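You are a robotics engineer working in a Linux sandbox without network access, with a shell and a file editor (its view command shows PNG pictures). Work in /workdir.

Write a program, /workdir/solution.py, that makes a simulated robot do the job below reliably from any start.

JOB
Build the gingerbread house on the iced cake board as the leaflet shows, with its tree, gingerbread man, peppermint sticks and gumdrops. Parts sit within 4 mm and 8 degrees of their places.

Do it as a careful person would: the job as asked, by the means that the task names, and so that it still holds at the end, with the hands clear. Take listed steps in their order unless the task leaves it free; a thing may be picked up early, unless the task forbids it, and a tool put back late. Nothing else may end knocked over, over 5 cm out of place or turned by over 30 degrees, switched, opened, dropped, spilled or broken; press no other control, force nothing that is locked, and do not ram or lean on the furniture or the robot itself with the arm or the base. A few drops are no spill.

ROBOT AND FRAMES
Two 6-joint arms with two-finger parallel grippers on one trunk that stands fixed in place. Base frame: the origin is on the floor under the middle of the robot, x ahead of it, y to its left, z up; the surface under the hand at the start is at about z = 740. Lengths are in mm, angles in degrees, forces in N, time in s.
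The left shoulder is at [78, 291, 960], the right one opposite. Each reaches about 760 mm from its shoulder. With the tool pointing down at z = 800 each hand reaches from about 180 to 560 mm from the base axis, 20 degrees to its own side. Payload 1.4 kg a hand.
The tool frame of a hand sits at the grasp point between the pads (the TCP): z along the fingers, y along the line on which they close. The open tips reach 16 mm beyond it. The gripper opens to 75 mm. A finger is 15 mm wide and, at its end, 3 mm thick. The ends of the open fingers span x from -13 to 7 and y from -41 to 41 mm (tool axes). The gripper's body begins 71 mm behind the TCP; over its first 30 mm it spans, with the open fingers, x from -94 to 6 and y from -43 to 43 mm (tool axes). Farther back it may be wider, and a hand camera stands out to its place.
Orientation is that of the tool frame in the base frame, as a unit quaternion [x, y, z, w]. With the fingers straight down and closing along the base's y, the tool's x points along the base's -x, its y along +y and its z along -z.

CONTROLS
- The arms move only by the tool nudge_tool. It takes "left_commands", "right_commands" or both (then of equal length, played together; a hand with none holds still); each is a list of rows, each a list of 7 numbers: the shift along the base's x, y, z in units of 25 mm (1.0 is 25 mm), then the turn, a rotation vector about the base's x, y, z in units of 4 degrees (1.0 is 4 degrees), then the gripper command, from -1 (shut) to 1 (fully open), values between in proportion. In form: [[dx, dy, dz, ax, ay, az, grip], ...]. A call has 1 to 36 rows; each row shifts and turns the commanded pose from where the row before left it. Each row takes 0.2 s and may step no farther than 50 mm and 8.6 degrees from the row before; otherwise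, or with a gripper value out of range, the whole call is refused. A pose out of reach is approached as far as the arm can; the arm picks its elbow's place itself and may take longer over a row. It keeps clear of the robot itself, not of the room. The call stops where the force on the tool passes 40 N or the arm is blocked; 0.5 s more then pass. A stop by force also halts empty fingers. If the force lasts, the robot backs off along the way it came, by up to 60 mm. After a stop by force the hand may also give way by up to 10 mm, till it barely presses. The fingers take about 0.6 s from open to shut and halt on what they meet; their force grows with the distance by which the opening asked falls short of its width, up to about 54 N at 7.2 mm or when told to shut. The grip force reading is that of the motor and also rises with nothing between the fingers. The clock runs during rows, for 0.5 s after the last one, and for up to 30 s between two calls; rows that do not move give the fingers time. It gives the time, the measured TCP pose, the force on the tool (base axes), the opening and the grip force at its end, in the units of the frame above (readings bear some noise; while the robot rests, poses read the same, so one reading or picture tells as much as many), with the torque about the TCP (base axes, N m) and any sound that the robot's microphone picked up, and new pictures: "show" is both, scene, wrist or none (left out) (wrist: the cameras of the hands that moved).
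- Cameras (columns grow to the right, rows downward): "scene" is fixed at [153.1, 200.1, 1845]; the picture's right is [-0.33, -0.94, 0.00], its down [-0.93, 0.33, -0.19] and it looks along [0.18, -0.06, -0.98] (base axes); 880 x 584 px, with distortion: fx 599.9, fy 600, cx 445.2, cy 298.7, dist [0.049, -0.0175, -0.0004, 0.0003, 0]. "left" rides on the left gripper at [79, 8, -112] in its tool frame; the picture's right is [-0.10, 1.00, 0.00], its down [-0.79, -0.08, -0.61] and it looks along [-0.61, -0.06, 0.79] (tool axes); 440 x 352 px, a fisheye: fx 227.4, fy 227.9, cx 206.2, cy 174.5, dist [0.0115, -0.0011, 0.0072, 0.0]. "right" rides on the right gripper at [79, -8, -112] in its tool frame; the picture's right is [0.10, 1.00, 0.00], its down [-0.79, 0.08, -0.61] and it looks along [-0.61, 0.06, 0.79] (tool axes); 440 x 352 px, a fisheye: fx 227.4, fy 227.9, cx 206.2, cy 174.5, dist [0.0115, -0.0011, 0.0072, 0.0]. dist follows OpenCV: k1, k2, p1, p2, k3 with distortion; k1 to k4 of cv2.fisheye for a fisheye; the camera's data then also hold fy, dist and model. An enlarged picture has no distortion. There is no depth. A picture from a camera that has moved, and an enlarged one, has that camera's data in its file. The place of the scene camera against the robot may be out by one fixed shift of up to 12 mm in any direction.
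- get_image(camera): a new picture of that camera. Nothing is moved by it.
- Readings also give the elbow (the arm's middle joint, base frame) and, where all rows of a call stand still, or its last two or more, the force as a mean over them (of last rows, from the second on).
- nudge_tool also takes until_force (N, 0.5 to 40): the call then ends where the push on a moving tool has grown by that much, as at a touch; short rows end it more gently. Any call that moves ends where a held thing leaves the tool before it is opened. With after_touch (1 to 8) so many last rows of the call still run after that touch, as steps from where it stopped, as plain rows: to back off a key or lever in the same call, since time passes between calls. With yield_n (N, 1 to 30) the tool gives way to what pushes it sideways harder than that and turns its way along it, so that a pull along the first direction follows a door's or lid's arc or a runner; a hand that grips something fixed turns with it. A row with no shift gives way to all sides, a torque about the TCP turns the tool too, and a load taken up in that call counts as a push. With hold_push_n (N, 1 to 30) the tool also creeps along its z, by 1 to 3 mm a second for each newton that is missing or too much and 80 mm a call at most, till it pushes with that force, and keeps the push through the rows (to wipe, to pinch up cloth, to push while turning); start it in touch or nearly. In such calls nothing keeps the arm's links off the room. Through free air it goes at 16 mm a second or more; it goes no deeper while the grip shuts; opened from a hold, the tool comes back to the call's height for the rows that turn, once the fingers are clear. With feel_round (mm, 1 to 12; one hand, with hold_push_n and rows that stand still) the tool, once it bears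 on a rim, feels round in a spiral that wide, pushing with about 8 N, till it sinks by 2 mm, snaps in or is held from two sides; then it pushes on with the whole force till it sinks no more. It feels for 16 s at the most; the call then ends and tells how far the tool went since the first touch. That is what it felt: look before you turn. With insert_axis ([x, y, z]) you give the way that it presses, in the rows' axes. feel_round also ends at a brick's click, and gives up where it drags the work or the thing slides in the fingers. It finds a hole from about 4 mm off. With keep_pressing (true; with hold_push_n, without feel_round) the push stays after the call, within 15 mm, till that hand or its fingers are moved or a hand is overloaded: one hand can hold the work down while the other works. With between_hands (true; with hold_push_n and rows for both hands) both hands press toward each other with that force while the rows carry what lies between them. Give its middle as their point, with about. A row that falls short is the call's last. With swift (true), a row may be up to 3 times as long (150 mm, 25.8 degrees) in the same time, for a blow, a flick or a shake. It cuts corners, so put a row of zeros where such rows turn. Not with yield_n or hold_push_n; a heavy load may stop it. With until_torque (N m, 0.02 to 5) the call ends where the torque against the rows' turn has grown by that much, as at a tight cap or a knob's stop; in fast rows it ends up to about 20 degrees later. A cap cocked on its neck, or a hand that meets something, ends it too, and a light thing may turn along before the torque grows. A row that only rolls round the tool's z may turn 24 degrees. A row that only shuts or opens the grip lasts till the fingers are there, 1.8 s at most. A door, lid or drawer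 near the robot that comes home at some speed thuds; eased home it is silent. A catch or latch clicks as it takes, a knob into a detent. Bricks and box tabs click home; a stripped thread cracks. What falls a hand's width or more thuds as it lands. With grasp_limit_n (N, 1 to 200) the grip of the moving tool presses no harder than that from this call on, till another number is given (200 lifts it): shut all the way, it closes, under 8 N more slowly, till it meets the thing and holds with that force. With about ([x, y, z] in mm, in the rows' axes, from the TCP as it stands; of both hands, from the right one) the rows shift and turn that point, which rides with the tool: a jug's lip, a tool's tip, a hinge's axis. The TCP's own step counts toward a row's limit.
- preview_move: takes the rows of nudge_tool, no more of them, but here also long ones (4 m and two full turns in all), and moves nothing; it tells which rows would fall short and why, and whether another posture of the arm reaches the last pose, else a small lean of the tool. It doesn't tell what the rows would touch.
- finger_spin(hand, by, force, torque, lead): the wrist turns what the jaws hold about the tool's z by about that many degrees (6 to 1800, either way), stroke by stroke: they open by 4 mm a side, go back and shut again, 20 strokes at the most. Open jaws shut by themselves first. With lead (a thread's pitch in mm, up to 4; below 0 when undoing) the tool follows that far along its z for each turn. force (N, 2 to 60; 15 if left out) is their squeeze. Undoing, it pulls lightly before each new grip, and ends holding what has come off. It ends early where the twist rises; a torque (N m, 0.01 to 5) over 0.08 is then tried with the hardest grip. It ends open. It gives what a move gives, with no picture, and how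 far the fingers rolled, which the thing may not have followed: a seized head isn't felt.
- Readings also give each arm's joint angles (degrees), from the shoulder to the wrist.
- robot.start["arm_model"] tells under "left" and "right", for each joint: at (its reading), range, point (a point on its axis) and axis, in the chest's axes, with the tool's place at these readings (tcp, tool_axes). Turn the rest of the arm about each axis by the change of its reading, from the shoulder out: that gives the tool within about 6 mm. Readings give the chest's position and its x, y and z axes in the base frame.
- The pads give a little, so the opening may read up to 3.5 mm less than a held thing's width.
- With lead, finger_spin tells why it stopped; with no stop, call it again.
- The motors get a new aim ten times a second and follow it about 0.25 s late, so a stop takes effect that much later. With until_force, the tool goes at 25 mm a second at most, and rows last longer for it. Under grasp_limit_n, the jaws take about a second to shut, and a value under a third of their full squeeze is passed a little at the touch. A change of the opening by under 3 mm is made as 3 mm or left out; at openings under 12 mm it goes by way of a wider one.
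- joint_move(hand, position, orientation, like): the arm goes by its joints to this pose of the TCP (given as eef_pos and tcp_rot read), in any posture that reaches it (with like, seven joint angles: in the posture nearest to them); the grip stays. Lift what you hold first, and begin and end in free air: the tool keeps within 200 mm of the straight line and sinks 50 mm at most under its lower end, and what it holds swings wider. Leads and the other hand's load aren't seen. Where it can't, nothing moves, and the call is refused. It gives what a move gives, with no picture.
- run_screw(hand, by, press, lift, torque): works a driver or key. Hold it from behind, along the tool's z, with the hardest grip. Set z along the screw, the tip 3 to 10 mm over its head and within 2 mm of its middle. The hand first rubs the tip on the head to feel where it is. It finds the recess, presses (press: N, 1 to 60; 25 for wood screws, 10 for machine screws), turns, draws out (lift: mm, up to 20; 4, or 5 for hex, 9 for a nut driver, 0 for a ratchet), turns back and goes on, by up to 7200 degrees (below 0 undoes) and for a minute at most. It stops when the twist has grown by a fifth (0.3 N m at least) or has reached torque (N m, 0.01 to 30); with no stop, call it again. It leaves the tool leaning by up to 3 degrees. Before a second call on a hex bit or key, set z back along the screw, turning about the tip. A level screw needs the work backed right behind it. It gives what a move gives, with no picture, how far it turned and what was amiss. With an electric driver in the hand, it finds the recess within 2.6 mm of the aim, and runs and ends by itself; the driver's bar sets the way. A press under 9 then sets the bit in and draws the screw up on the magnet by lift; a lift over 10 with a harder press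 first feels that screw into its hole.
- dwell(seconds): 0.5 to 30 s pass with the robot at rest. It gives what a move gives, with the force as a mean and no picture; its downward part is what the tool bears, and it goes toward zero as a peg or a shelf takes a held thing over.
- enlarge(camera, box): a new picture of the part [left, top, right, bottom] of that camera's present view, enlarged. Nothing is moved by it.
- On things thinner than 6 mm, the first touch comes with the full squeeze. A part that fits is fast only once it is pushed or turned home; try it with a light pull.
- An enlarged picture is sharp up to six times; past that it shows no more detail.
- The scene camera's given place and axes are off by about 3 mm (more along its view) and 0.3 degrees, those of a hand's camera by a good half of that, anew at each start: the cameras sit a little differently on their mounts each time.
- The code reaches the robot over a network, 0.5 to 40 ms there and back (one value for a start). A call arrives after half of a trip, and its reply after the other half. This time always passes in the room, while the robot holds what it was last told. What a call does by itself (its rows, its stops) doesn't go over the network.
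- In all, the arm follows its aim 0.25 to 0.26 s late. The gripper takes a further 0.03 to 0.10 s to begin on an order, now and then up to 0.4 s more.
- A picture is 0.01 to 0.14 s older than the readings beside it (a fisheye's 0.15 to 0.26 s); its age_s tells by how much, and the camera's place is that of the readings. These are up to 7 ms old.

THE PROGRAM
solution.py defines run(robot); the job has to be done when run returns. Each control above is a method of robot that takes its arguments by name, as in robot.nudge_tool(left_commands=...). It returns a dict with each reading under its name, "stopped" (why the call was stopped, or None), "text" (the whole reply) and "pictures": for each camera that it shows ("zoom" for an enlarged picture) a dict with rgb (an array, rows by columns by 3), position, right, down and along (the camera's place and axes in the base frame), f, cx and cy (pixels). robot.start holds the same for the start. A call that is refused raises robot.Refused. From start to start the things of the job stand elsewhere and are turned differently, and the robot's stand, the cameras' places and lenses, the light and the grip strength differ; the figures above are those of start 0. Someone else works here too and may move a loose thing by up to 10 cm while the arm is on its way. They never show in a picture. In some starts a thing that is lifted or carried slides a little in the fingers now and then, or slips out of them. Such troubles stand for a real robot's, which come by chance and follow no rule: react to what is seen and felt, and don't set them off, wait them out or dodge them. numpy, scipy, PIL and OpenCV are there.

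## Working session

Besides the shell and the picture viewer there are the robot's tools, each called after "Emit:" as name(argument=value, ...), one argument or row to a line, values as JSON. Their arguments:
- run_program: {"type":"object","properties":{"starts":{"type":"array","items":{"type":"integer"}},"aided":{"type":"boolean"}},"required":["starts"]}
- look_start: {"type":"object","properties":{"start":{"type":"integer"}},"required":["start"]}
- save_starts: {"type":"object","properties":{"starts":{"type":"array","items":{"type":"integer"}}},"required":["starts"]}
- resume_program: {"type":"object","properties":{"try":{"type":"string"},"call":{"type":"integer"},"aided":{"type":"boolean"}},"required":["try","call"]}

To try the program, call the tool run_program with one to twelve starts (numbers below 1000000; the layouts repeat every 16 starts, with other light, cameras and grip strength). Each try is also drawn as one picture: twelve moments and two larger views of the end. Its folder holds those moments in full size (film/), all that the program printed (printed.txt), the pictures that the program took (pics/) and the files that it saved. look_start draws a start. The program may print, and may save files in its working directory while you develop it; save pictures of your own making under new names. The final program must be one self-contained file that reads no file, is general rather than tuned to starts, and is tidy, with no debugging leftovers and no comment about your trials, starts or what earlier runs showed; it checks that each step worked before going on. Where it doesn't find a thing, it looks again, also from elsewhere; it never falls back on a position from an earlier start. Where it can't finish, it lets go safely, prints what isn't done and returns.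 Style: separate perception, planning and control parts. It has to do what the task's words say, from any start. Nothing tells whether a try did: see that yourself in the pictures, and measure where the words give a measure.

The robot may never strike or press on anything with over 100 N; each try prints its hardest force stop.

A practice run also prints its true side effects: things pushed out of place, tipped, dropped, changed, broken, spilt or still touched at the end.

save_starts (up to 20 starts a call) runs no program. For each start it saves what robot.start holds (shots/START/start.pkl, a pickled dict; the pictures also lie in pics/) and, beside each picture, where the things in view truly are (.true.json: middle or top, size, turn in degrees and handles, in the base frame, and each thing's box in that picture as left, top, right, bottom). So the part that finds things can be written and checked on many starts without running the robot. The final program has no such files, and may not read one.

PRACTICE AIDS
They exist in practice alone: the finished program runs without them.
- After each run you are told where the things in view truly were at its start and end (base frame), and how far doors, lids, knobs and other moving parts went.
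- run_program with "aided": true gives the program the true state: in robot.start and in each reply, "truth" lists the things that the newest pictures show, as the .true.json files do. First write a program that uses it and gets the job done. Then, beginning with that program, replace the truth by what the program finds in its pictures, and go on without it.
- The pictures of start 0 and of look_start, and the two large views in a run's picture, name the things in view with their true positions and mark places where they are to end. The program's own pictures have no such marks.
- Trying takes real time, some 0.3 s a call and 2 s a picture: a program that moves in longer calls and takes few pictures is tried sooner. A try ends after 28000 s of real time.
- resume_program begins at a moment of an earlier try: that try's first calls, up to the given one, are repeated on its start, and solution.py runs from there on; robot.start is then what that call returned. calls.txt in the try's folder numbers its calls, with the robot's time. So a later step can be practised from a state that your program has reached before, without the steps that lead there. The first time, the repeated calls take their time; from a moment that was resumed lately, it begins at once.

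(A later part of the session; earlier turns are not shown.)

```bash
cd /workdir/dev/src; cat g_arm.py h_scene.py
```

```text
from f_kinematics import *

# ======================================================================================
# Control: one arm with its hand and camera
# ======================================================================================

ROW_MM, ROW_DEGREES, MOST_ROWS = 25.0, 4.0, 36
TRAVEL_PACE, CAREFUL_PACE, FINE_PACE = 34.0, 12.0, 4.0
# Friction and play leave a joint short of its aim by the same amount only if it always comes from the same side.
USUAL_SIDES = np.array([1, 1, 1, -1, 1, 1])
LEAST_BEND = np.radians(9)
RUN_UP = np.radians([0.9, 0.6, 1.2, 1.2, 1.8, 5.0])


class Interrupted(Exception):
    """The robot ended a move before its last row."""


def pose_in(reading, hand):
    return pose(Rotation.from_quat(reading[hand + "_tcp_rot"]).as_matrix(), reading[hand + "_eef_pos"])


def camera_pose(picture):
    axes = np.array([picture["right"], picture["down"], picture["along"]]).T
    return pose(Rotation.from_matrix(axes).as_matrix(), picture["position"])


class Arm:
    """Keeps three postures apart: the one aimed at, the one read (aim + lag) and the true one (read + bias)."""

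    def __init__(self, robot, hand):
        self.robot, self.hand, self.linkage = robot, hand, Linkage(robot.start, hand)
        picture = robot.start["pictures"][hand]
        self.aim = pose_in(robot.start, hand)
        self.tool = Body(hand + " hand", self.aim, PALM)
        self.camera = Body(hand + " camera", inverse(self.aim) @ camera_pose(picture), parent=self.tool)
        self.fingers = [Body("finger", np.eye(4), FINGERS[side], self.tool) for side in (1, -1)]
        self.parts = [self.tool, *self.fingers]
        self.lens = View(picture, self.camera)
        self.offsets, self.bias, self.lag = np.zeros((3, 6))
        self.opening, self.held = WIDEST, None
        self._note(robot.start)

    def _note(self, reading):
        joints = np.radians(np.array(reading[self.hand + "_joint angles"])[Linkage.JOINTS])
        self.read = self.linkage.nearest(pose_in(reading, self.hand), joints)
        self.gap, self.squeeze = reading[self.hand + "_finger_gap"], reading[self.hand + "_finger_force"]
        for side, finger in zip((1, -1), self.fingers):
            finger.local = shift(y=side * self.gap / 2)
        self.set_bias(self.bias)

    def set_bias(self, bias):
        self.bias = bias
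        self.tool.local = self.linkage.tool(self.posture)

    def adopt_tool_pose(self):
        """Takes the tool's pose, as pictures have corrected it, for the true one."""
        self.set_bias(self.linkage.nearest(self.tool.local, self.posture) - self.read)

    @property
    def posture(self):
        return self.read + self.bias

    @property
    def aimed(self):
        return self.linkage.nearest(self.aim, self.read)

    @property
    def limits(self):
        limits = self.linkage.limits + self.offsets[:, None]
        limits[2, 0] = self.linkage.crook + LEAST_BEND + max(self.offsets[2], 0)
        return limits

    def _timed(self, postures, pace):
        """Tool poses, one for each row, along the postures: about pace mm apart, closer at both ends."""
        fine = np.vstack([np.linspace(a, b, 16, endpoint=False) for a, b in zip(postures, postures[1:])] + [postures[-1:]])
        T = self.linkage.tool(fine)
        turns = Rotation.from_matrix(T[1:, :3, :3] @ T[:-1, :3, :3].transpose(0, 2, 1)).magnitude()
        steps = np.maximum(np.linalg.norm(np.diff(T[:, :3, 3], axis=0), axis=1), 270 * turns)
        way = np.r_[0, np.cumsum(steps + 1e-9)]
        count = int(np.ceil(way[-1] / pace + min(way[-1] / pace, 2.0)))
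        speed = np.minimum(np.minimum(np.arange(count) + 1, count - np.arange(count)), 3)
        marks = np.cumsum(speed) / speed.sum() * way[-1]
        return list(self.linkage.tool(np.stack([np.interp(marks, way, joint) for joint in fine.T], axis=1)))

    def _send(self, poses, **options):
        for first in range(0, len(poses), MOST_ROWS):
            line = [self.aim, *poses[first:first + MOST_ROWS]]
            rows = [[*((b[:3, 3] - a[:3, 3]) / ROW_MM).tolist(),
                     *(np.degrees(rot_log(b @ inverse(a))) / ROW_DEGREES).tolist(), 2 * self.opening / WIDEST - 1]
                    for a, b in zip(line, line[1:])]
            reply = self.robot.nudge_tool(**{self.hand + "_commands": rows}, **options)
            self._note(reply)
            self.aim = line[-1]
            if reply["stopped"]:
                reached = pose_in(reply, self.hand)
                passed = [blend(a, b, share) for a, b in zip(line, line[1:]) for share in np.linspace(0, 1, 9)]
                self.aim = min(passed, key=lambda T: np.dot(gap_between(T, reached), (1, 2)))
                raise Interrupted(reply["stopped"])

    def follow(self, *legs, **options):
        """Each leg is (true postures, pace); the arm pauses at the end of each."""
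        poses, last = [], self.aimed
        for postures, pace in legs:
            aims = np.vstack([last, np.array(postures) - self.bias - self.lag])
            poses += self._timed(aims, pace)
            poses, last = poses + poses[-1:], aims[-1]
        self._send(poses, **options)

    def line(self, first, last):
        """True postures along the straight line between two tool poses."""
        postures = [self.linkage.nearest(first, self.posture)]
        for share in np.linspace(0, 1, int(gap_between(first, last)[0] / 10) + 2)[1:]:
            postures.append(self.linkage.nearest(blend(first, last, share), postures[-1]))
        return postures

    def run_up(self, posture, heading=-Z):
        """The posture from which to come to rest at this one, ready to move on along the heading."""
        rates = posture - self.linkage.nearest(shift(*(-8 * heading)) @ self.linkage.tool(posture), posture)
        return posture - rates - RUN_UP * np.where(np.abs(rates) > np.radians(0.12), np.sign(rates), USUAL_SIDES)

    def settle(self, posture, heading=-Z, route=()):
        """Comes to rest at a true posture in free air, by way of the route and a run-up."""
        legs = [([*route, self.run_up(posture, heading)], TRAVEL_PACE), ([posture], 2 * FINE_PACE)]
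        self.follow(*legs)
        self.lag = self.read - self.aimed

    def grip(self, opening, rows=3, **options):
        self.opening = float(opening)
        self._send([self.aim] * rows, **options)

    def picture(self, box=None):
        if box is None:
            return View(self.robot.get_image(camera=self.hand)["pictures"][self.hand], self.camera)
        return View(self.robot.enlarge(camera=self.hand, box=[int(v) for v in box])["pictures"]["zoom"], self.camera)

    def close_up(self, points, margin=14, least=84):
        """An enlarged picture of the part of the view that holds these points of the world."""
        pixels = self.lens.pixels(apply(inverse(self.camera.world), points))
        pixels = pixels[np.isfinite(pixels[:, 0])]
        if not len(pixels):
            return self.picture()
        low, high = (np.clip(p, (50, 0), (370, 205)) for p in (pixels.min(axis=0) - margin, pixels.max(axis=0) + margin))
        half = np.clip((high - low) / 2, least / 2, 115)
        middle = np.clip((low + high) / 2, half, self.lens.size - half)
        return self.picture([*(middle - half), *(middle + half)])
from g_arm import *

# ======================================================================================
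# Perception: the arms' joint offsets, and where the things of the job stand
# ======================================================================================

BOARD_TOP = TABLE_Z + BOARD_THICKNESS
PACKED = {"wide rack": zip(("wall", "wall", "doorway gable", "window gable"), (shift(0, y, RACK_FLOOR) for y in RACK_SLOTS)),
          "narrow rack": zip(("door", "man", "lower tree half", "upper tree half"), (shift(0, y, RACK_FLOOR) for y in RACK_SLOTS)),
          "stick holder": [("stick", shift(x, 0, 4)) for x in (-20, 20)]}
PACKED = {name: list(parts) for name, parts in PACKED.items()}
# What stands on the table, with the turn (degrees) after which it looks the same, and the step to seek it by.
STANDING = {"board": (360, 4), "wide rack": (360, 6), "narrow rack": (360, 6), "roof": (180, 6), "chimney": (180, 15),
            "stick holder": (180, 10), "red gumdrop": (1, 1), "green gumdrop": (1, 1), "yellow gumdrop": (1, 1)}


def on_table(mm, degrees):
    return mm, mm, 0.01, 0.002, 0.002, degrees


class Calibration:
    """Fits each arm's joint offsets, and the board's place, to where the hand cameras saw the board."""

    MIDDLE, NOISE = shift(-20, 0, 110), np.r_[0.7, 0.7, 0.7, np.radians([0.25, 0.25, 0.25])]

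    def __init__(self, arms, board):
        self.arms, self.board, self.sightings = arms, board, []

    def add(self, arm):
        self.sightings.append((self.arms.index(arm), arm.read, inverse(self.board.world) @ arm.camera.world))

    def _misses(self, v):
        board = shift(v[12], v[13], BOARD_TOP) @ turn(Z, v[14])
        found = [v[:12] / 4]
        for i, read, seen in self.sightings:
            arm = self.arms[i]
            reckoned = arm.linkage.tool(read + np.radians(v[6 * i:6 * i + 6])) @ self.MIDDLE
            found.append(pose_twist(inverse(reckoned) @ board @ seen @ inverse(arm.camera.local) @ self.MIDDLE) / self.NOISE)
        return np.concatenate(found)

    def solve(self):
        """Gives the typical miss, in units of the expected noise."""
        first = np.r_[np.degrees([a.offsets for a in self.arms]).ravel(), self.board.local[:2, 3], yaw_of(self.board.local)]
        result = least_squares(self._misses, first, loss="soft_l1", ftol=1e-4)
        self.board.local = shift(*result.x[12:14], BOARD_TOP) @ turn(Z, result.x[14])
        for arm, offsets in zip(self.arms, np.radians(result.x[:12]).reshape(2, 6)):
            arm.offsets = offsets
            arm.set_bias(offsets)
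        return float(np.sqrt(np.mean(result.fun[12:] ** 2)))


class Scene:
    """The things of the job, as Bodies named for their shapes; what stands on a thing has it as its parent."""

    def __init__(self, arms):
        self.arms, self.things, self.tints = arms, [], {}
        self.board = self.add("board")
        self.unseen = [Body("unseen", np.eye(4), block((170, -600, TABLE_Z), (700, 620, 860), UNSURE))]
        self.far_edge = np.array([[0.0], [560.0], [20.0]])

    def add(self, name):
        thing = Body(name, np.eye(4), SHAPES[name])
        self.things += [thing, *(Body(part, T, SHAPES[part], thing) for part, T in PACKED.get(name, ()))]
        return thing

    def family(self, thing):
        return [b for b in self.things if thing in b.chain()]

    def named(self, name):
        return [b for b in self.things if b.name == name]

    def other(self, arm):
        return self.arms[1 - self.arms.index(arm)]

    def snapshot(self, arm, view, known=()):
        return Snapshot(view, self.tints.get(arm, 0), [*known, *(b for a in self.arms for b in a.parts)])

    def near(self, thing, reach=300):
        """The bodies that may hide a thing or show behind it."""
        close = [b for b in self.things if np.linalg.norm((b.world - thing.world)[:2, 3]) < reach]
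        return close + [b for arm in self.arms for b in arm.parts]

    def seek(self, thing, snapshots, area=WORK_AREA, spread=(2, 0.5), count=4):
        """Puts a thing where the snapshots show it best; gives the share of its outline that shows there."""
        family, (period, step) = self.family(thing), STANDING[thing.name]
        mesh = joined([b.mesh.moved(inverse(thing.world) @ b.world) for b in family])
        field = ColourField(snapshots, area, np.linalg.norm(np.abs(mesh.triangles).max(axis=(0, 1))[:2]) + 20)
        height = BOARD_TOP if thing.name == "board" else TABLE_Z
        trials = []

        def allowed(x, y):
            """The leaflet's pictures, beyond the board and the racks, are not to be taken for small things."""
            corner = self.board.world[:2, 3] - (0, 100)
            return (x < corner[0]) | (y < corner[1]) | thing.name.endswith(("board", "rack"))

        for score, thing.local in field.candidates(mesh, height, np.arange(0, period, step), count, allowed):
            points = apply(thing.world, colour_marks(mesh)[0][0][1])[None]
            def worth(s):
                return s.sample(points)[1].mean() / np.linalg.norm((s.view.camera.world - thing.world)[:3, 3])
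            views = [copy(s.view) for s in sorted(snapshots, key=worth, reverse=True)[:3] if worth(s) > 5e-4]
            for view in views:
                view.camera = Body("camera", view.camera.world)
            free = {thing: on_table(10, 6), **{v.camera: np.repeat(spread, 3) for v in views}}
            shares = self.refine(views, family, free) if views else 0.0
            trials.append((shares * score ** 0.5, shares, score, thing.local, (views or [snapshots[0].view])[0].camera.world))
        log("seek", thing.name, [(round(t[1], 2), round(t[2], 2), *np.round(t[3][:2, 3]).astype(int).tolist(), round(yaw_of(t[3]))) for t in trials])
        _, share, _, thing.local, self.seen_from = max(trials, key=lambda trial: trial[0])
        return share

    def refine(self, views, family, free):
        fit = Fit(views, family, self.near(family[0]), free, (16, 12, 9, 7, 5, 3))
        good, shares = np.transpose([fit.support(b) for b in family])
        return float(np.mean(shares))

    def loose(self, name):
        return [b for b in self.named(name) if b.parent is not self.board]

    @contextmanager
    def supposing(self, thing, parent, local):
        before = thing.parent, thing.local
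        thing.parent, thing.local = parent, local
        try:
            yield
        finally:
            thing.parent, thing.local = before

    def backdrop(self, y, z):
        """How far ahead the room is free: the leaflet leans away behind the things, and other gear stands upright."""
        y_marks, edge, lean = self.far_edge
        return np.interp(y, y_marks, edge) + np.clip(0.5 * (z - TABLE_Z), 0, np.interp(y, y_marks, lean))

    def note_far_edge(self):
        points = np.vstack([apply(b.world, surface(b.mesh, 4.0)[0]) for b in self.things])
        y = np.arange(-700, 701, 20.0)
        beside = np.maximum(np.abs(points[:, 1] - y[:, None]) - 100, 0)
        edge = np.maximum(np.max(points[:, 0] - 0.5 * beside, axis=1) + 30, 495)
        self.far_edge = y, edge, np.clip(y - self.board.world[1, 3] + 40, 30, 110)
```

```bash
cd /workdir/dev/src; cat i_space.py j_plan.py
```

```text
from h_scene import *

# ======================================================================================
# Planning: free space, routes and viewpoints
# ======================================================================================

MOUNT_LOW, MOUNT_HIGH = np.array([-80, -440, 790]), np.array([160, 440, 866])
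BACKDROP_TOP = 1030.0
LIMIT_MARGIN = np.radians([3, 3, 6, 2, 4, 7])
FAR = 60.0
TUCKED = np.radians([0, -25, 100, 83, 90, 0])


def carried(T, points):
    """Points of the tool's frame under each of many tool poses."""
    return points @ T[:, :3, :3].transpose(0, 2, 1) + T[:, None, :3, 3]


def arm_balls(arm, postures, gap):
    """Centres (for each posture) and radii of the balls that fill a hand and then the arm's links."""
    joints, T = arm.linkage.frames(postures)
    hand = hand_balls(gap)
    links = [np.linspace(joints[:, i], joints[:, i + 1], count, axis=1) for i, count in enumerate((8, 8, 3))]
    return np.concatenate([carried(T, hand[:, :3]), *links], axis=1), np.r_[hand[:, 3], np.full(19, 42.0)]


def within_limits(arm, postures, share=1.0):
    low, high = arm.limits.T
    with np.errstate(invalid="ignore"):
        return np.all((postures > low + share * LIMIT_MARGIN) & (postures < high - share * LIMIT_MARGIN), axis=-1)


class Space:
    """The room that one arm has among the things, the table, the backdrop and the robot itself."""

    def __init__(self, scene, arm, without=(), other_postures=None):
        self.scene, self.arm = scene, arm
        things = [b for b in scene.unseen or scene.things if b not in without and arm.tool not in b.chain()]
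        self.tree = cKDTree(np.vstack([np.zeros(3), *(apply(b.world, surface(b.mesh, 4.0)[0]) for b in things)]))
        other = scene.other(arm)
        self.others = np.array([(*other.linkage.base, 60)])
        for posture in [other.posture] if other_postures is None else other_postures:
            centres, radii = arm_balls(other, posture[None], other.gap)
            tips = (*apply(other.linkage.tool(posture), (-5, 0, 0)), 85 if other.held else 55)
            self.others = np.vstack([self.others, np.c_[centres[0], radii + 12][radii > 15], tips])

    def things_at(self, centres):
        return np.minimum(self.tree.query(centres, distance_upper_bound=FAR + 42)[0], centres[..., 2] - TABLE_Z)

    def room_at(self, centres):
        x, y, z = np.moveaxis(centres, -1, 0)
        backdrop = np.maximum(self.scene.backdrop(y, z) - x, z - BACKDROP_TOP)
        mount = np.linalg.norm(np.maximum(np.maximum(MOUNT_LOW - centres, centres - MOUNT_HIGH), 0), axis=-1)
        return np.minimum(backdrop, mount)

    def robot_at(self, centres):
        return np.min(np.linalg.norm(centres[..., None, :] - self.others[:, :3], axis=-1) - self.others[:, 3], axis=-1)

    def clearance(self, postures, gap, load=None):
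        """The least distance to anything, for each posture; load is points in the tool's frame."""
        postures = np.reshape(postures, (-1, 6))
        if not np.all(np.isfinite(postures)):
            return np.full(len(postures), -FAR)
        centres, radii = arm_balls(self.arm, postures, gap)
        hand, upper_arm = slice(0, -19), slice(-19, -11)
        large = radii > 7
        trunk = np.concatenate([centres[:, upper_arm], np.tile(self.arm.linkage.base - 55 * Z, (len(centres), 1, 1))], 1)
        own = np.linalg.norm(centres[:, hand][:, large[hand], None] - trunk[:, None], axis=-1).min(axis=-1) - 42
        found = [self.things_at(centres) - radii, self.room_at(centres) - radii,
                 self.robot_at(centres[:, large]) - radii[large], own - radii[hand][large[hand]]]
        if load is not None:
            points = carried(self.arm.linkage.tool(postures), load)
            found += [self.things_at(points), self.room_at(points), self.robot_at(points[:, ::8])]
        self.found = found  # DEV
        return np.minimum(np.concatenate(found, axis=1).min(axis=1), FAR)

    def is_open(self, first, last, gap, load, margin):
        """Whether the joints can go straight from one posture to another; the ends may be tighter than the way."""
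        count = int(np.max(np.abs(last - first) * (550, 550, 450, 300, 200, 130)) / 10) + 2
        postures = np.linspace(first, last, count)
        tips = self.arm.linkage.tool(postures)[:, :3, 3]
        found = self.clearance(postures, gap, load)
        ends = [found[i] - 2 + 0.25 * np.linalg.norm(tips - tips[i], axis=1) for i in (0, -1)]
        return bool(np.all(found >= np.minimum(margin, np.minimum(*ends))))

    def route(self, first, last, gap, load=None, margin=22.0):
        """Postures to pass between two postures, or None; it rises over things, or draws the arm in."""
        def escapes(posture):
            T = self.arm.linkage.tool(posture)
            raised = [self.arm.linkage.posture(shift(z=h) @ T) for h in (35, 80, 130)]
            raised += [posture - np.radians([0, a, b, 0, 0, 0]) for a, b in ((8, 0), (16, 0), (20, -8), (28, 0))]
            tucked = np.r_[posture[0], TUCKED[1:4], posture[4:]]
            ways = [[]] + [[q] for q in raised if within_limits(self.arm, q)]
            return ways + [way + [tucked] for way in ways]

        @lru_cache(maxsize=None)
        def open_leg(a, b):
            return self.is_open(np.array(a), np.array(b), gap, load, margin)

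        ways = [[first, *a, *b[::-1], last] for a in escapes(first) for b in escapes(last)]
        for way in sorted(ways, key=lambda w: np.sum(np.abs(np.diff(w, axis=0))[:, :4].max(axis=1) + 0.1)):
            stops = way[1:-1]
            if np.all(self.clearance(stops, gap, load) >= margin) if stops else True:
                if all(open_leg(tuple(a), tuple(b)) for a, b in zip(way, way[1:])):
                    return stops
        return None


def viewpoints(arm, target, distances, elevations, rolls=(0,), row=80):
    """Postures, with their camera poses, that show the target in the clear upper half of the picture."""
    heading = np.degrees(np.arctan2(*(target - arm.linkage.base)[1::-1]))
    aside = turn(X, np.degrees((row - arm.lens.centre[1]) / arm.lens.f[1]))
    cameras = np.array([shift(*target) @ turn(Z, heading + azimuth + 90) @ turn(X, 90 + elevation) @ turn(Z, roll)
                        @ shift(z=-distance) @ aside for azimuth, elevation, distance, roll
                        in product(range(-120, 121, 20), elevations, distances, rolls)])
    postures = arm.linkage.posture(cameras @ inverse(arm.camera.local))
    good = within_limits(arm, postures)
    return postures[good], cameras[good]


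def load_of(arm):
    """Points of the part that an arm holds, in the tool's frame."""
    return apply(arm.held.local, surface(arm.held.mesh, 8.0)[0]) if arm.held else None


def spread_out(postures, count):
    """So many postures that differ most from each other, in an order that makes a short tour."""
    scaled = postures * (1, 1, 1, 1, 1, 0.6)
    chosen = [int(np.argmin(np.linalg.norm(scaled - scaled.mean(axis=0), axis=1)))]
    while len(chosen) < min(count, len(postures)):
        chosen.append(int(np.linalg.norm(scaled[:, None] - scaled[chosen], axis=2).min(axis=1).argmax()))
    tour = [chosen.pop(0)]
    while chosen:
        tour.append(chosen.pop(int(np.abs(scaled[chosen] - scaled[tour[-1]]).max(axis=1).argmin())))
    return postures[tour]


def watching_postures(scene, arm, thing, other_postures=None, count=14):
    """Postures from which an arm's camera shows much of a thing, the best first."""
    points, normals, _ = surface(thing.mesh, 12.0)
    points, normals = apply(thing.world, points), normals @ thing.world[:3, :3].T
    middle = points.mean(axis=0)
    postures, cameras = viewpoints(arm, middle, (210, 270, 330, 400), (20, 30, 40, 50, 62, 75), (-35, 0, 35))
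    postures, cameras = np.vstack([postures, arm.posture]), np.concatenate([cameras, arm.camera.world[None]])
    eyes = cameras[:, :3, 3]
    facing = np.maximum(unit(eyes - middle) @ normals.T, 0)
    pixels = arm.lens.pixels(np.einsum("nji,nj->ni", cameras[:, :3, :3], middle - eyes))
    framed = np.all(np.abs(pixels - (arm.lens.centre[0], 80)) < (120, 45), axis=1)
    ease = framed * (1 - 0.08 * np.abs(postures - arm.posture).max(axis=1)) / np.sqrt(np.linalg.norm(eyes - middle, axis=1))
    ease[-1] *= 1.25
    space, bodies, found = Space(scene, arm, other_postures=other_postures), scene.near(thing), []
    bodies = [b for b in bodies if b not in arm.parts]
    for i in np.argsort(-ease * facing.mean(axis=1)):
        if len(found) == count or ease[i] <= 0:
            break
        if all(np.linalg.norm(eyes[i] - eyes[k]) > 60 for _, k in found) and space.clearance(postures[i], arm.gap)[0] > 25:
            rays = apply(inverse(cameras[i]), points)
            shown = Sight(Body("camera", cameras[i]), bodies).cast(unit(rays))[0] > np.linalg.norm(rays, axis=1) - 2
            found.append((ease[i] * np.mean(facing[i] * shown), i))
    return [postures[i] for _, i in sorted(found, reverse=True)]
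from i_space import *

# ======================================================================================
# Planning: which hand takes a part, and how
# ======================================================================================

DOWN = turn(Y, 180)
PAD_DEPTH = 7.0
# Where the middle of the pads may lie on a part: (x, z) in its frame, and the same mirrored.
GRIP_SPOTS = {"wall": [(0, 42), (20, 42)], "window gable": [(0, 84), (24, 70)], "doorway gable": [(0, 82), (24, 68)],
              "door": [(0, 34), (0, 40), (5, 37)], "man": [(0, 34), (0, 44)], "lower tree half": [(0, 31), (12, 43), (11, 63)],
              "upper tree half": [(14, 43), (18, 41), (13, 64)], "roof": [(0, 16)], "chimney": [(0, 39)], "stick": [(0, 48)],
              "red gumdrop": [(0, 11.5)], "green gumdrop": [(0, 11.5)], "yellow gumdrop": [(0, 11.5)]}
# A tree half can also be taken edge to edge, by its top branches: their height and span.
EDGE_GRIPS = dict.fromkeys(("lower tree half", "upper tree half"), (61.5, 35.2))
LIFT_OUT = 32.0
LEAST_CLEARANCE = 1.0


class Grasp:
    """The tool's pose in a part's frame, with the width between the fingers and how awkward it is."""

    def __init__(self, x, z, yaw, tilt, width, cost=0.0):
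        self.local = shift(x, 0, z) @ turn(Z, yaw) @ turn(Y, tilt) @ DOWN @ shift(z=-PAD_DEPTH)
        self.width, self.cost = width, cost + (tilt / 35) ** 2 + (x / 30) ** 2


@lru_cache(maxsize=None)
def grasps(name):
    spots = sorted({(side * x, z) for x, z in GRIP_SPOTS[name] for side in (1, -1)})
    if name in COOKIES:
        widths = {0: COOKIE, 180: COOKIE}
    elif name == "chimney":
        widths = {0: 30, 90: 36, 180: 30, 270: 36}
    else:
        widths = dict.fromkeys(range(0, 360, 15), 10 if name == "stick" else 19.5)
    tilts = range(-60, 61, 5)
    found = [Grasp(x, z, yaw, tilt, widths[yaw]) for (x, z), yaw, tilt in product(spots, widths, tilts)]
    if name in EDGE_GRIPS:
        found += [Grasp(0, EDGE_GRIPS[name][0], yaw, tilt, EDGE_GRIPS[name][1], 2.5) for yaw, tilt in product((90, 270), tilts)]
    points = surface(SHAPES[name], 4.0)[0]
    return [g for g in found if apply(inverse(g.local), points)[:, 2].min() > -54]


def strain(arm, poses):
    """How hard tool poses are on an arm: small well inside its range, infinite outside."""
    postures = arm.linkage.posture(poses)
    low, high = arm.limits.T
    room = np.minimum(postures - low, high - postures) - LIMIT_MARGIN
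    with np.errstate(invalid="ignore", over="ignore"):
        return np.where(np.all(room > 0, axis=-1), 2 * np.exp(-room / np.radians([8, 8, 12, 2, 8, 8])).sum(axis=-1), np.inf)


def raised(T, heights, direction=Z):
    """One or many poses, moved by each of the heights; the heights run along a new first axis."""
    return np.array([shift(*(h * direction)) @ T for h in heights])


class Transfer:
    """A way to move one part: the arm, the grasp, the part's lean as it is taken, and its place on the board."""

    def __init__(self, part, step, arm, grasp, lean, place, cost):
        self.part, self.step, self.arm, self.grasp, self.lean, self.place, self.cost = part, step, arm, grasp, lean, place, cost

    def pick_pose(self):
        return self.part.world @ turn(X, self.lean) @ self.grasp.local


def reachable_transfers(arms, part, step, board):
    """All transfers that the arms can reach with the board at that pose, the easiest first."""
    options = grasps(part.name)
    G, own = np.array([g.local for g in options]), np.array([g.cost for g in options])
    leans = (0, -3, 3, -6, 6, -9, 9, -11, 11) if part.name in COOKIES else (0,)
    found = []
    for arm in arms:
        picks = np.array([strain(arm, raised(part.world @ turn(X, lean) @ G, (0, LIFT_OUT))).max(axis=0) + (lean / 6) ** 2
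                          for lean in leans])
        for place in step.places:
            T = board @ place
            costs = own + picks.min(axis=0) + strain(arm, raised(T @ G, (0, step.entry + 14), T[:3, 2])).max(axis=0)
            found += [Transfer(part, step, arm, options[i], leans[picks[:, i].argmin()], place, costs[i]) for i in np.nonzero(costs < 99)[0]]
    return sorted(found, key=lambda transfer: transfer.cost)


def plan_transfer(scene, part, step):
    """The transfer that is easiest on the arm and leaves the hand most room; None if there is none."""
    spaces = {arm: Space(scene, arm, without=[part], other_postures=[]) for arm in scene.arms}

    def crowding(arm, poses, gap):
        room = spaces[arm].clearance(arm.linkage.posture(poses), gap).min()
        return 4 * np.exp(-(room - LEAST_CLEARANCE) / 3) if room > LEAST_CLEARANCE else np.inf

    picks, best, tried = {}, None, 0
    for transfer in reachable_transfers(scene.arms, part, step, scene.board.world):
        if best and (transfer.cost > best.cost or tried > 150):
            break
        arm, grasp, T = transfer.arm, transfer.grasp, scene.board.world @ transfer.place
        if (arm, grasp) not in picks:
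            picks[arm, grasp] = crowding(arm, raised(transfer.pick_pose(), (3, 18, LIFT_OUT)), grasp.width + 20)
        if np.isfinite(picks[arm, grasp]):
            transfer.cost += picks[arm, grasp] + crowding(arm, raised(T @ grasp.local, (3, 15, 35), T[:3, 2]), grasp.width + 8)
            tried += 1
            if transfer.cost < (best.cost if best else np.inf):
                best = transfer
    return best


def plan_group(scene, steps):
    """Transfers for as many of the steps as can be done, in the best order and with the best choice of parts."""
    plans = [[]]
    for step in steps:
        for part in scene.loose(step.name):
            first = plan_transfer(scene, part, step)
            if first:
                with scene.supposing(part, scene.board, first.place):
                    plans.append([first, *plan_group(scene, [s for s in steps if s is not step])])
    return min(plans, key=lambda plan: (-len(plan), sum(transfer.cost for transfer in plan)))
```

```bash
cd /workdir/dev/src; cat k_moves.py l_handle.py
```

```text
from j_plan import *

# ======================================================================================
# Control: travelling, looking and surveying the table
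# ======================================================================================

SURVEY = np.radians([(-22, -20, 112, 83, 90, 0), (-5, -25, 100, 83, 90, 0), (22, -20, 112, 83, 90, 0),
                     (45, -25, 100, 83, 90, 0)])
PARKED = TUCKED + np.radians([-25, 0, 0, 0, 0, 0])
FINGERS_BOX = (96, 0, 316, 180)
HAND_SPREAD = (2.5, 2.5, 2.5, 0.6, 0.6, 0.6)
LOOSE = ("wide rack", "narrow rack", "roof", "roof", "chimney", "stick holder", "red gumdrop", "green gumdrop",
         "yellow gumdrop")


class Trouble(Exception):
    """A step did not go as planned."""


def travel(scene, arm, posture, heading=-Z):
    """Brings an arm to rest at a posture, round everything; the other arm makes way if it has to."""
    def route():
        space, load = Space(scene, arm), load_of(arm)
        goal = arm.run_up(posture, heading)
        if space.robot_at(arm_balls(arm, posture[None], arm.gap)[0]).min() < 45:
            return None
        for margin in (22, 12, 6):
            stops = space.route(arm.posture, goal, max(arm.gap, arm.opening), load, margin)
            if stops is not None:
                return stops
        return None

    stops, other = route(), scene.other(arm)
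    if stops is None and not other.held and np.abs(other.posture - PARKED).max() > 0.2:
        travel(scene, other, PARKED)
        stops = route()
    if stops is None:
        raise Trouble(f"no way for the {arm.hand} arm")
    arm.set_bias(arm.offsets)
    arm.settle(posture, heading, stops)


def travel_to_any(scene, arm, postures):
    """Goes to the first of the postures to which there is a way; tells whether there was one."""
    for posture in postures:
        if np.abs(posture - arm.posture).max() < 1e-6:
            return True
        stops = Space(scene, arm).route(arm.posture, arm.run_up(posture), arm.gap, load_of(arm))
        if stops is not None:
            arm.set_bias(arm.offsets)
            arm.settle(posture, route=stops)
            return True
    return False


def sweep(scene, arm):
    """Pictures of an arm's side of the table, each with the posture that was read."""
    shots = []
    for posture in SURVEY:
        travel(scene, arm, posture)
        shots.append((arm.read, arm.picture()))
    return shots


def snapshots_of(scene, arm, shots):
    """The pictures of a sweep, placed by the joint offsets as they are known now."""
    now, snapshots = arm.tool.local, []
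    for read, view in shots:
        arm.tool.local = arm.linkage.tool(read + arm.offsets)
        snapshots.append(Snapshot(view, scene.tints.get(arm, 0), arm.parts))
    arm.tool.local = now
    return snapshots


def sight_board(scene, arm, view):
    """Corrects the tool's pose by a picture of the board, without trusting it much; tells whether that worked."""
    board, tool = scene.board, arm.tool.local
    fit = Fit([view], [board], arm.parts, {arm.tool: (15, 15, 15, 4, 4, 4)}, (24, 18, 12, 9, 7, 5, 3))
    if fit.support(board)[1] < 0.72:
        known, arm.tool.local = board.local, tool
        scene.seek(board, [scene.snapshot(arm, view)], known[:2, 3] + [(-80, -80), (80, 80)], (15, 4))
        arm.tool.local = known @ inverse(board.local) @ scene.seen_from @ inverse(arm.camera.local)
        board.local = known
        fit = Fit([view], [board], arm.parts, {arm.tool: (15, 15, 15, 4, 4, 4)}, (9, 5, 3))
    log("board", arm.hand, fit.support(board), gap_between(tool, arm.tool.local))
    return fit.support(board)[1] > 0.72 and fit.support(board)[0] > 100


def calibrate(scene):
    """Each hand looks at the board from many postures; the same pictures tell where its camera sits."""
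    calibration = Calibration(scene.arms, scene.board)
    for arm in scene.arms:
        travel(scene, scene.other(arm), PARKED)
        postures, _ = viewpoints(arm, scene.board.world[:3, 3], (240, 300, 360, 410), range(45, 90, 10), range(-40, 41, 20))
        views = []
        for posture in spread_out(postures[Space(scene, arm).clearance(postures, arm.gap) > 35], 8):
            if travel_to_any(scene, arm, [posture]):
                view = arm.picture(FINGERS_BOX)
                if sight_board(scene, arm, view):
                    views.append(view)
                    calibration.add(arm)
                    calibration.solve()
        if len(views) < 4:
            raise Trouble(f"the {arm.hand} camera does not see the board")
        before = arm.camera.local  # DEV
        Fit(views, arm.fingers, arm.parts, {arm.camera: (1.5, 1.5, 1.5, 0.05, 0.05, 0.05)}, (10, 5, 3))
        log("hand-eye", pose_twist(inverse(before) @ arm.camera.local)[:3], "miss", calibration.solve(), np.degrees(arm.offsets))
    calibration.solve()


def survey(scene):
    """Finds the board, calibrates the arms on it, and finds all other things."""
    shots = {}
    for arm in scene.arms:
        travel(scene, scene.other(arm), PARKED)
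        shots[arm] = sweep(scene, arm)
        scene.tints[arm] = table_tint(snapshots_of(scene, arm, shots[arm]))
    sightings = []
    for arm in scene.arms:
        for snapshot in snapshots_of(scene, arm, shots[arm][-2:]):
            share = scene.seek(scene.board, [snapshot], np.array([(230, -200), (680, 260)]), (15, 4), 3)
            sightings.append((share, scene.board.local))
    scene.board.local = max(sightings, key=lambda sighting: sighting[0])[1]
    calibrate(scene)
    snapshots = [s for arm in scene.arms for s in snapshots_of(scene, arm, shots[arm])]
    found = scene.board
    for name in LOOSE:
        for snapshot in snapshots:
            snapshot.cover(scene.family(found))
        found = scene.add(name)
        scene.seek(found, snapshots)
    scene.unseen = []
    scene.note_far_edge()
from k_moves import *

# ======================================================================================
# Control: taking a part and setting it in its place
# ======================================================================================

SQUEEZE = {"roof": 18, "red gumdrop": 5, "green gumdrop": 5, "yellow gumdrop": 5}
USUAL_SQUEEZE = 20


def corners(thing):
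    """The corners of a thing's box, in its own frame."""
    points = thing.mesh.triangles.reshape(-1, 3)
    return np.array(list(product(*zip(points.min(axis=0), points.max(axis=0)))))


def spread_in_hand(arm, mm, degrees):
    """How far a held part may have slid, in its own axes: along the pads, and round the line between them."""
    closing = np.abs(arm.held.local[1, :3])
    return np.r_[np.hypot(mm * (1 - closing ** 2), 0.5), np.hypot(degrees * closing, 1.0)]


def hover_height(scene, arm, T, direction, least, without=()):
    """The least height over a tool pose at which the arm has room to settle."""
    space, load = Space(scene, arm, without), load_of(arm)
    heights, rooms = least + np.arange(0, 45, 4.0), []
    for posture in arm.linkage.posture(raised(T, heights, direction)):
        reached = within_limits(arm, posture, 0.4)
        way = np.linspace(posture, arm.run_up(posture, -direction), 4) if reached else None
        rooms.append(space.clearance(way, max(arm.gap, arm.opening), load).min() if reached else -FAR)
    return heights[np.argmax(np.minimum(rooms, 3.0))]


def standoff(scene, arm, T, direction, heights):
    """A posture at the first of these heights over a tool pose that the arm reaches, else drawn back from it."""
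    postures = arm.linkage.posture(raised(T, heights, direction))
    space = Space(scene, arm, other_postures=[])
    for posture in postures[within_limits(arm, postures, 0.4)]:
        if space.clearance(posture, max(arm.gap, arm.opening), load_of(arm))[0] > 10:
            return posture
    return arm.linkage.nearest(T, arm.posture) - np.radians([0, 2 + 0.09 * heights[0], 0, 0, 0, 0])


def look_at_loose(scene, arm, part, mm, degrees):
    """Corrects where the hand is against a part that stands on the table; gives the share of its outline seen."""
    root = part.chain()[-1]
    around = apply(part.world, corners(part))
    view = arm.close_up(np.vstack([around + (30, 30, 0), around - (30, 30, 0)]))
    free = {arm.tool: HAND_SPREAD, root: on_table(mm, degrees)}
    reaches = (24, 16, 10, 6, 3) if mm > 4 else (12, 7, 3)
    fit = Fit([view], scene.family(root), scene.near(part), free, reaches)
    arm.adopt_tool_pose()
    count, total = np.sum([(good, good / max(share, 1e-3)) for good, share in map(fit.support, scene.family(root))], axis=0)
    log("  look", part.name, int(count), round(count / max(total, 1), 2), fit.support(part), "hand", pose_twist(inverse(fit.start[0]) @ arm.tool.local)[:3], "thing", pose_twist(inverse(fit.start[1]) @ root.local)[:2], round(yaw_of(inverse(fit.start[1]) @ root.local), 1))
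    show(fit, [view])  # DEV
    return count / max(total, 1)


def pick(scene, transfer):
    arm, part, grasp = transfer.arm, transfer.part, transfer.grasp
    arm.opening = grasp.width + 22
    travel(scene, arm, standoff(scene, arm, transfer.pick_pose(), Z, (100, 85, 70)))
    look_at_loose(scene, arm, part, 12, 8)
    travel(scene, arm, standoff(scene, arm, transfer.pick_pose(), Z, (45, 35)))
    look_at_loose(scene, arm, part, 5, 3)
    height = hover_height(scene, arm, transfer.pick_pose(), Z, 10)
    for _ in range(4):
        arm.settle(arm.linkage.nearest(shift(z=height) @ transfer.pick_pose(), arm.posture))
        look_at_loose(scene, arm, part, 2, 1.5)
        miss = pose_twist(inverse(shift(z=height) @ transfer.pick_pose()) @ arm.tool.world)
        log("  hover", height, miss[:3], np.degrees(miss[3:]))
        if abs(miss[1]) < 0.9 and np.linalg.norm(miss[:3]) < 2.2:
            break
    arm.follow((arm.line(arm.tool.world, transfer.pick_pose()), FINE_PACE))
    look_at_loose(scene, arm, part, 1, 1)
    log("  down", pose_twist(inverse(transfer.pick_pose()) @ arm.tool.world)[:3])
    arm.grip(0, grasp_limit_n=SQUEEZE.get(part.name, USUAL_SQUEEZE))
    log("  gripped", arm.gap, arm.squeeze)
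    if abs(arm.gap - grasp.width + 1) > 3.5:
        raise Trouble(f"missed the {part.name}")
    slide = (inverse(transfer.pick_pose()) @ arm.tool.world)[:3, 3] * (1, 0, 1)
    part.parent, part.local, arm.held = arm.tool, shift(*-slide) @ inverse(grasp.local), part
    up = part.world[:3, 2]
    arm.follow((arm.line(arm.tool.world, shift(*(LIFT_OUT * up)) @ arm.tool.world), 2 * FINE_PACE))
    log("  lifted", arm.gap, arm.squeeze)
    view = arm.close_up(apply(part.world, corners(part)))
    fit = Fit([view], [part], scene.near(part), {part: spread_in_hand(arm, 2, 3)}, (14, 9, 5, 3))
    log("  in hand", fit.support(part), degrees_of(inverse(fit.start[0]) @ part.local))
    show(fit, [view])  # DEV


def look_at_board(scene, arms, part, spread, reaches=(12, 7, 3)):
    """Corrects, from one or both hands' cameras, where they and a part are against the board."""
    around = apply(part.world, corners(part))
    under = np.c_[around[:, :2], np.full(8, BOARD_TOP)]
    views = [arm.close_up(np.vstack([around, under + (45, 45, 0), under - (45, 45, 0)])) for arm in arms]
    free = {part: spread, scene.board: on_table(1.0, 0.3), **{arm.tool: HAND_SPREAD for arm in arms}}
    fit = Fit(views, list(dict.fromkeys([part, *scene.family(scene.board)])), scene.near(part), free, reaches)
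    for arm in arms:
        arm.adopt_tool_pose()
    log("  board", [(fit.support(scene.board, a.camera), fit.support(part, a.camera)) for a in arms], "part", degrees_of(inverse(fit.start[0]) @ part.local), "hands", [gap_between(s, a.tool.local) for s, a in zip(fit.start[2:], arms)])
    show(fit, views)  # DEV
    return fit


def place(scene, transfer):
    arm, part, watcher = transfer.arm, transfer.part, scene.other(transfer.arm)

    def seat():
        return scene.board.world @ transfer.place

    def tool_at(height):
        return seat() @ shift(z=height) @ inverse(part.local)

    def miss():
        """How far the part's lower corners are from their seat, in the seat's axes."""
        low = corners(part)[::2] if part.name not in ROUND else np.zeros((1, 3))
        return apply(inverse(seat()) @ part.world, low) - low

    up, entry = seat()[:3, 2], transfer.step.entry
    travel(scene, arm, standoff(scene, arm, tool_at(0), up, entry + np.array([30, 22, 14])), -up)
    ends = [arm.posture, arm.linkage.nearest(tool_at(0), arm.posture)]
    with scene.supposing(part, None, seat() @ shift(z=entry)):
        postures = watching_postures(scene, watcher, part, ends)
    arms = [arm, watcher] if travel_to_any(scene, watcher, postures) else [arm]
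    look_at_board(scene, arms, part, spread_in_hand(arm, 4, 4), (22, 15, 9, 5, 3))
    height = hover_height(scene, arm, tool_at(0), up, entry + 4)
    for _ in range(5):
        arm.settle(arm.linkage.nearest(tool_at(height), arm.posture), -up)
        look_at_board(scene, arms, part, spread_in_hand(arm, 1, 1))
        log("  hover", height, degrees_of(inverse(seat()) @ part.world), np.abs(miss()[:, :2]).max(axis=0))
        if np.abs(miss()[:, :2]).max() < 0.9:
            break
    stages = [34, -2] if entry > 40 else [-2]
    for depth in stages:
        arm.follow((arm.line(arm.tool.world, tool_at(depth)), FINE_PACE))
        look_at_board(scene, arms, part, spread_in_hand(arm, 1, 1.5))
        log("  down", depth, degrees_of(inverse(seat()) @ part.world), "lag", (arm.linkage.tool(arm.read - arm.lag) - arm.aim)[:3, 3])
    arm.grip(transfer.grasp.width + 10)
    part.attach(scene.board)
    arm.held = None
    arm.follow((arm.line(arm.tool.world, shift(*(40 * up)) @ arm.tool.world), 2 * FINE_PACE))
    look_at_board(scene, arms, part, (2, 2, 2, 3, 3, 3))
    log("  SET", part.name, degrees_of(inverse(seat()) @ part.world), "TRUE", true_place(part, transfer))


def run(robot):
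    scene = Scene([Arm(robot, hand) for hand in ("left", "right")])
    scene = resumed(scene) or survey(scene) or scene  # DEV
    for steps in leaflet():
        steps = [s for s in steps if not is_set(scene, s)]
        while steps:
            checkpoint(scene)  # DEV
            transfer = plan_group(scene, steps)[0]
            log("PLAN", transfer.part.name, transfer.arm.hand, round(transfer.cost, 1), transfer.lean, transfer.grasp.local[:3, 2:].T)
            pick(scene, transfer)
            place(scene, transfer)
            steps.remove(transfer.step)


def is_set(scene, step):
    return any(b.parent is scene.board and gap_between(b.local, step.places[0])[0] < 20 for b in scene.named(step.name))
```

```bash
cd /workdir/dev; cat build.py recorder.py rerun.py sheet.py replay.py truth.py; cat py
```

```text
"""build.py [final | extra.py]: joins src/*.py into /workdir/solution.py"""
import sys,glob,re
arg=sys.argv[1] if len(sys.argv)>1 else ''
parts=[]
for f in sorted(glob.glob('/workdir/dev/src/?_*.py')):
    s=open(f).read(); s=re.sub(r'^from [a-z]_\w+ import \*\n+','',s,flags=re.M); parts.append(s.strip('\n'))
s='\n\n\n'.join(parts)+'\n'
if arg=='final':
    s=re.sub(r'^\s*log\(.*\n','',s,flags=re.M); s=re.sub(r'^.*# DEV\n','',s,flags=re.M)
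else:
    if arg: s+='\n\n'+open(arg).read()
    s+=open('/workdir/dev/recorder.py').read()
open('/workdir/solution.py','w').write(s); compile(s,'solution.py','exec'); print(len(s.splitlines()),'lines')


# ---------------- development only ----------------
import pickle as _pickle, sys as _sys, traceback as _tb, time as _time
class _Recorder:
    def __init__(s, robot):
        s._r, s.start, s.Refused, s.n = robot, robot.start, robot.Refused, 0
        s._f = open('calls.pkl', 'wb'); s._dump('start', {}, robot.start); s.clock = 0; s.base = 0; s.truth = robot.start.get('truth')
    def _dump(s, name, args, reply):
        light = dict(reply)
        if 'pictures' in light: light['pictures'] = {k: {a: b for a, b in p.items() if a != 'rgb'} for k, p in light['pictures'].items()}
        _pickle.dump((s.n, name, args, light), s._f); s._f.flush()
    def __getattr__(s, name):
        def call(**args):
            s.n += 1
            reply = getattr(s._r, name)(**args); s._dump(name, args, reply); s.clock = reply.get('clock', s.clock)
            if reply.get('truth'): s.truth = reply['truth']
            return reply
        return call
_LOG = None; _ROBOT = None
def _f(a):
    if isinstance(a, (float, np.floating)): return f'{a:.2f}'
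    if isinstance(a, np.ndarray): return '[' + ' '.join(f'{v:.1f}' for v in a.ravel()) + ']'
    if isinstance(a, (list, tuple)): return '(' + ','.join(_f(v) for v in a) + ')'
    return str(a)
def log(*a):
    print(f'[{_ROBOT.n} {_ROBOT.clock:.0f}s]', *map(_f, a), file=_LOG, flush=True)
def degrees_of(T):
    v = pose_twist(T); v[3:] = np.degrees(v[3:]); return v
def show(fit, views):
    import os
    os.makedirs('fits', exist_ok=True); ims = []
    for view in views:
        im = np.clip(view.rgb[..., ::-1] * (150 / max(np.percentile(view.rgb, 80), 30)), 0, 255).astype('u1').copy()
        for o in fit.outlines:
            if o.view is not view: continue
            px = view.pixels(apply(inverse(view.camera.world) @ o.body.world, o.points))
            for p, mi, w in zip(px, o.misses(), o.weight):
                if np.isfinite(p).all() and np.abs(p).max() < 2000:
                    cv2.circle(im, tuple(np.round(p * 16).astype(int).tolist()), 14, (0, 255, 0) if w > 0.3 and abs(mi) < 1.8 else (0, 0, 255), -1, cv2.LINE_AA, 4)
        pad = np.zeros((440, 440, 3), 'u1'); pad[:im.shape[0], :im.shape[1]] = im[:440, :440]; ims.append(pad)
    cv2.imwrite(f'fits/{_ROBOT.n:04d}.jpg', np.hstack(ims))
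def true_place(part, transfer):
    t = _ROBOT.truth
    if not t: return None
    t = t['things'] if isinstance(t, dict) else t
    b = [x for x in t if 'board' in x['name']]
    if b: _ROBOT.board = b[0]
    b = _ROBOT.board; B = inverse(shift(*b['centre'][:2], 752) @ turn(Z, b['yaw'])); c = apply(transfer.place, corners(part).mean(axis=0))
    key = part.name.split()[-1] if 'tree' not in part.name else 'tree'
    t = [x for x in t if key in x['name']]
    if not t: return None
    x = min(t, key=lambda x: np.linalg.norm(apply(B, x['centre']) - c))
    return apply(B, x['centre']) - c, x['yaw'] - b['yaw'], x['tilt']
def checkpoint(scene):
    state = dict(things=[(b.name, b.local, scene.things.index(b.parent) if b.parent in scene.things else None) for b in scene.things],
                 arms=[(a.aim, a.offsets, a.bias, a.lag, a.opening, a.camera.local, scene.tints[a]) for a in scene.arms], far=scene.far_edge)
    _pickle.dump(state, open(f'state_{_ROBOT.n + _ROBOT.base}.pkl', 'wb')); log('STATE', _ROBOT.n + _ROBOT.base, 'cpu', _time.process_time())
def resumed(scene):
    if not RESUME: return None
    f = RESUME; state = _pickle.load(open(f, 'rb'))
    log('resumed', f); _ROBOT.base = int(f.split('_')[-1][:-4])
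    scene.things = [Body(n, T, SHAPES[n]) for n, T, p in state['things']]; scene.board = scene.things[0]; scene.unseen = []; scene.far_edge = state['far']
    for b, (n, T, p) in zip(scene.things, state['things']): b.parent = None if p is None else scene.things[p]
    for a, s in zip(scene.arms, state['arms']):
        a.aim, a.offsets, bias, a.lag, a.opening, a.camera.local, scene.tints[a] = s; a.set_bias(bias)
    return scene
RESUME = ''
_run = run
def run(robot):
    global _LOG, _ROBOT
    np.set_printoptions(suppress=True, precision=2, linewidth=200)
    _ROBOT = _Recorder(robot); _LOG = open('log.txt', 'w')
    try: _run(_ROBOT)
    except Exception:
        _tb.print_exc(file=_LOG); _LOG.flush(); raise
"""offline replay of a run with its own (or the current) solution.py, from the start or from a checkpoint"""
from replay import *
import importlib.util
def load(path):
    sp=importlib.util.spec_from_file_location('sol',path); m=importlib.util.module_from_spec(sp); sp.loader.exec_module(m); return m
def setup(run,state=None,until=None,own=True):
    R=Replay(run,until); m=load(R.d+'/solution.py' if own else '/workdir/solution.py')
    os.makedirs('/tmp/rr',exist_ok=True); os.chdir('/tmp/rr')
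    if state:
        k=max(i for i in range(state+1) if R.c[i][1] in('nudge_tool','dwell'))
        st=dict(R.start); st.update({a:b for a,b in R.c[k][3].items() if a!='pictures'}); R.start=st; R.i=state; m.RESUME=f'{R.d}/state_{state}.pkl'
    return R,m
def go(R,m):
    try: m.run(R)
    except End: pass
    print(open('/tmp/rr/log.txt').read())
"""sheet.py RUN first last [step] : contact sheet of the fit overlays"""
from tools import *
import sys,os
run=glob.glob('/workdir/runs/'+sys.argv[1])[0]; want=sys.argv[2:]
fs=sorted(glob.glob(run+'/fits/*.jpg'))
def ok(n):
    for w in want:
        a,_,b=w.partition('-')
        if int(a)<=n<=int(b or a): return True
ims=[]
for f in fs:
    n=int(os.path.basename(f)[:4])
    if ok(n):
        im=cv2.imread(f)
        for k in range(im.shape[1]//440):
            t=im[:,440*k:440*k+440].copy(); cv2.putText(t,str(n),(4,18),0,0.6,(0,255,255),2); ims.append(t)
n=len(ims); cols=min(n,4 if n>6 else 3); grid(ims,cols,(440,440) if n<=6 else (380,380))
import sys; sys.path.insert(0,'/workdir/dev')
import pickle,cv2,glob,os,numpy as np
def calls(run):
    d=glob.glob(f'/workdir/runs/{run}')[0]; out=[]
    with open(d+'/calls.pkl','rb') as f:
        while True:
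            try: out.append(pickle.load(f))
            except (EOFError,pickle.UnpicklingError): break
    files=sorted((f for f in os.listdir(d+'/pics') if f.endswith('.png') and not f.startswith('000_')),key=lambda f:int(f.split('_')[0])); i=0
    for n,name,args,r in out:
        for k,p in (r.get('pictures') or {}).items():
            if n==0: p['file']=f'000_{k}.png'
            else: p['file']=files[i]; assert k in files[i]; i+=1
    return d,out
def full(d,c):
    n,name,args,r=c; r=dict(r)
    if r.get('pictures'): r['pictures']={k:dict(p,rgb=cv2.imread(f'{d}/pics/'+p['file'])[...,::-1].copy()) for k,p in r['pictures'].items()}
    return r
class End(BaseException): pass
class Replay:
    """gives the recorded replies in order, whatever is asked"""
    class Refused(Exception): pass
    def __init__(s,run,until=None):
        s.d,s.c=calls(run); s.start=full(s.d,s.c[0]); s.i=0; s.until=until or len(s.c)-1
    def __getattr__(s,name):
        def call(**a):
            s.i+=1
            if s.i>s.until: raise End()
            if s.c[s.i][1]!=name: print('replay diverges at',s.i,name,s.c[s.i][1]); raise End()
            return full(s.d,s.c[s.i])
        return call
from dbg import *
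NAMES={1:'wall',5:'wall',2:'doorway gable',6:'window gable',3:'lower tree half',7:'upper tree half',9:'door',10:'man',4:'roof',8:'roof',11:'chimney',14:'red gumdrop',15:'green gumdrop'}
def layout(s):
    return json.load(open(f'/workdir/shots/{s%16}/pics/000_scene.true.json'))['things']
def truth_world(t):
    Pz=lambda x: shift(*x['centre'][:2],x['foot_top_z'][0])@turn(Z,x['yaw'])
    B={}
    def mk(name,kind,T,parent=None):
        b=Body(name,T,SHAPES[kind],parent); b.kind=kind; B[name]=b; return b
    mk('board','board',shift(0,0,BOARD_THICKNESS)@Pz(t[0]))
    for r,ids in (('wide rack',(1,5,2,6)),('narrow rack',(9,10,3,7))):
        c=np.array([t[i]['centre'][:2] for i in ids]); d=c[3]-c[0]
        R=mk(r,r,shift(*c.mean(0),740)@turn(Z,np.degrees(np.arctan2(d[1],d[0]))-90))
        for i,y in zip(ids,RACK_SLOTS): mk(NAMES[i]+(' 2' if i==5 else ''),NAMES[i],shift(0,y,8),R)
    for i in (4,8,11,14,15): mk(NAMES[i]+(' 2' if i==8 else ''),NAMES[i],Pz(t[i]))
    H=mk('stick holder','stick holder',shift(*(np.array(t[12]['centre'][:2])+t[13]['centre'][:2])/2,740)@turn(Z,t[12]['yaw']))
    mk('stick','stick',shift(-20,0,4),H); mk('stick 2','stick',shift(20,0,4),H)
    return B
#!/bin/bash
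PYTHONPATH=/workdir/dev:/workdir/dev/src:$PYTHONPATH OMP_NUM_THREADS=1 OPENBLAS_NUM_THREADS=1 exec python "$@"
```

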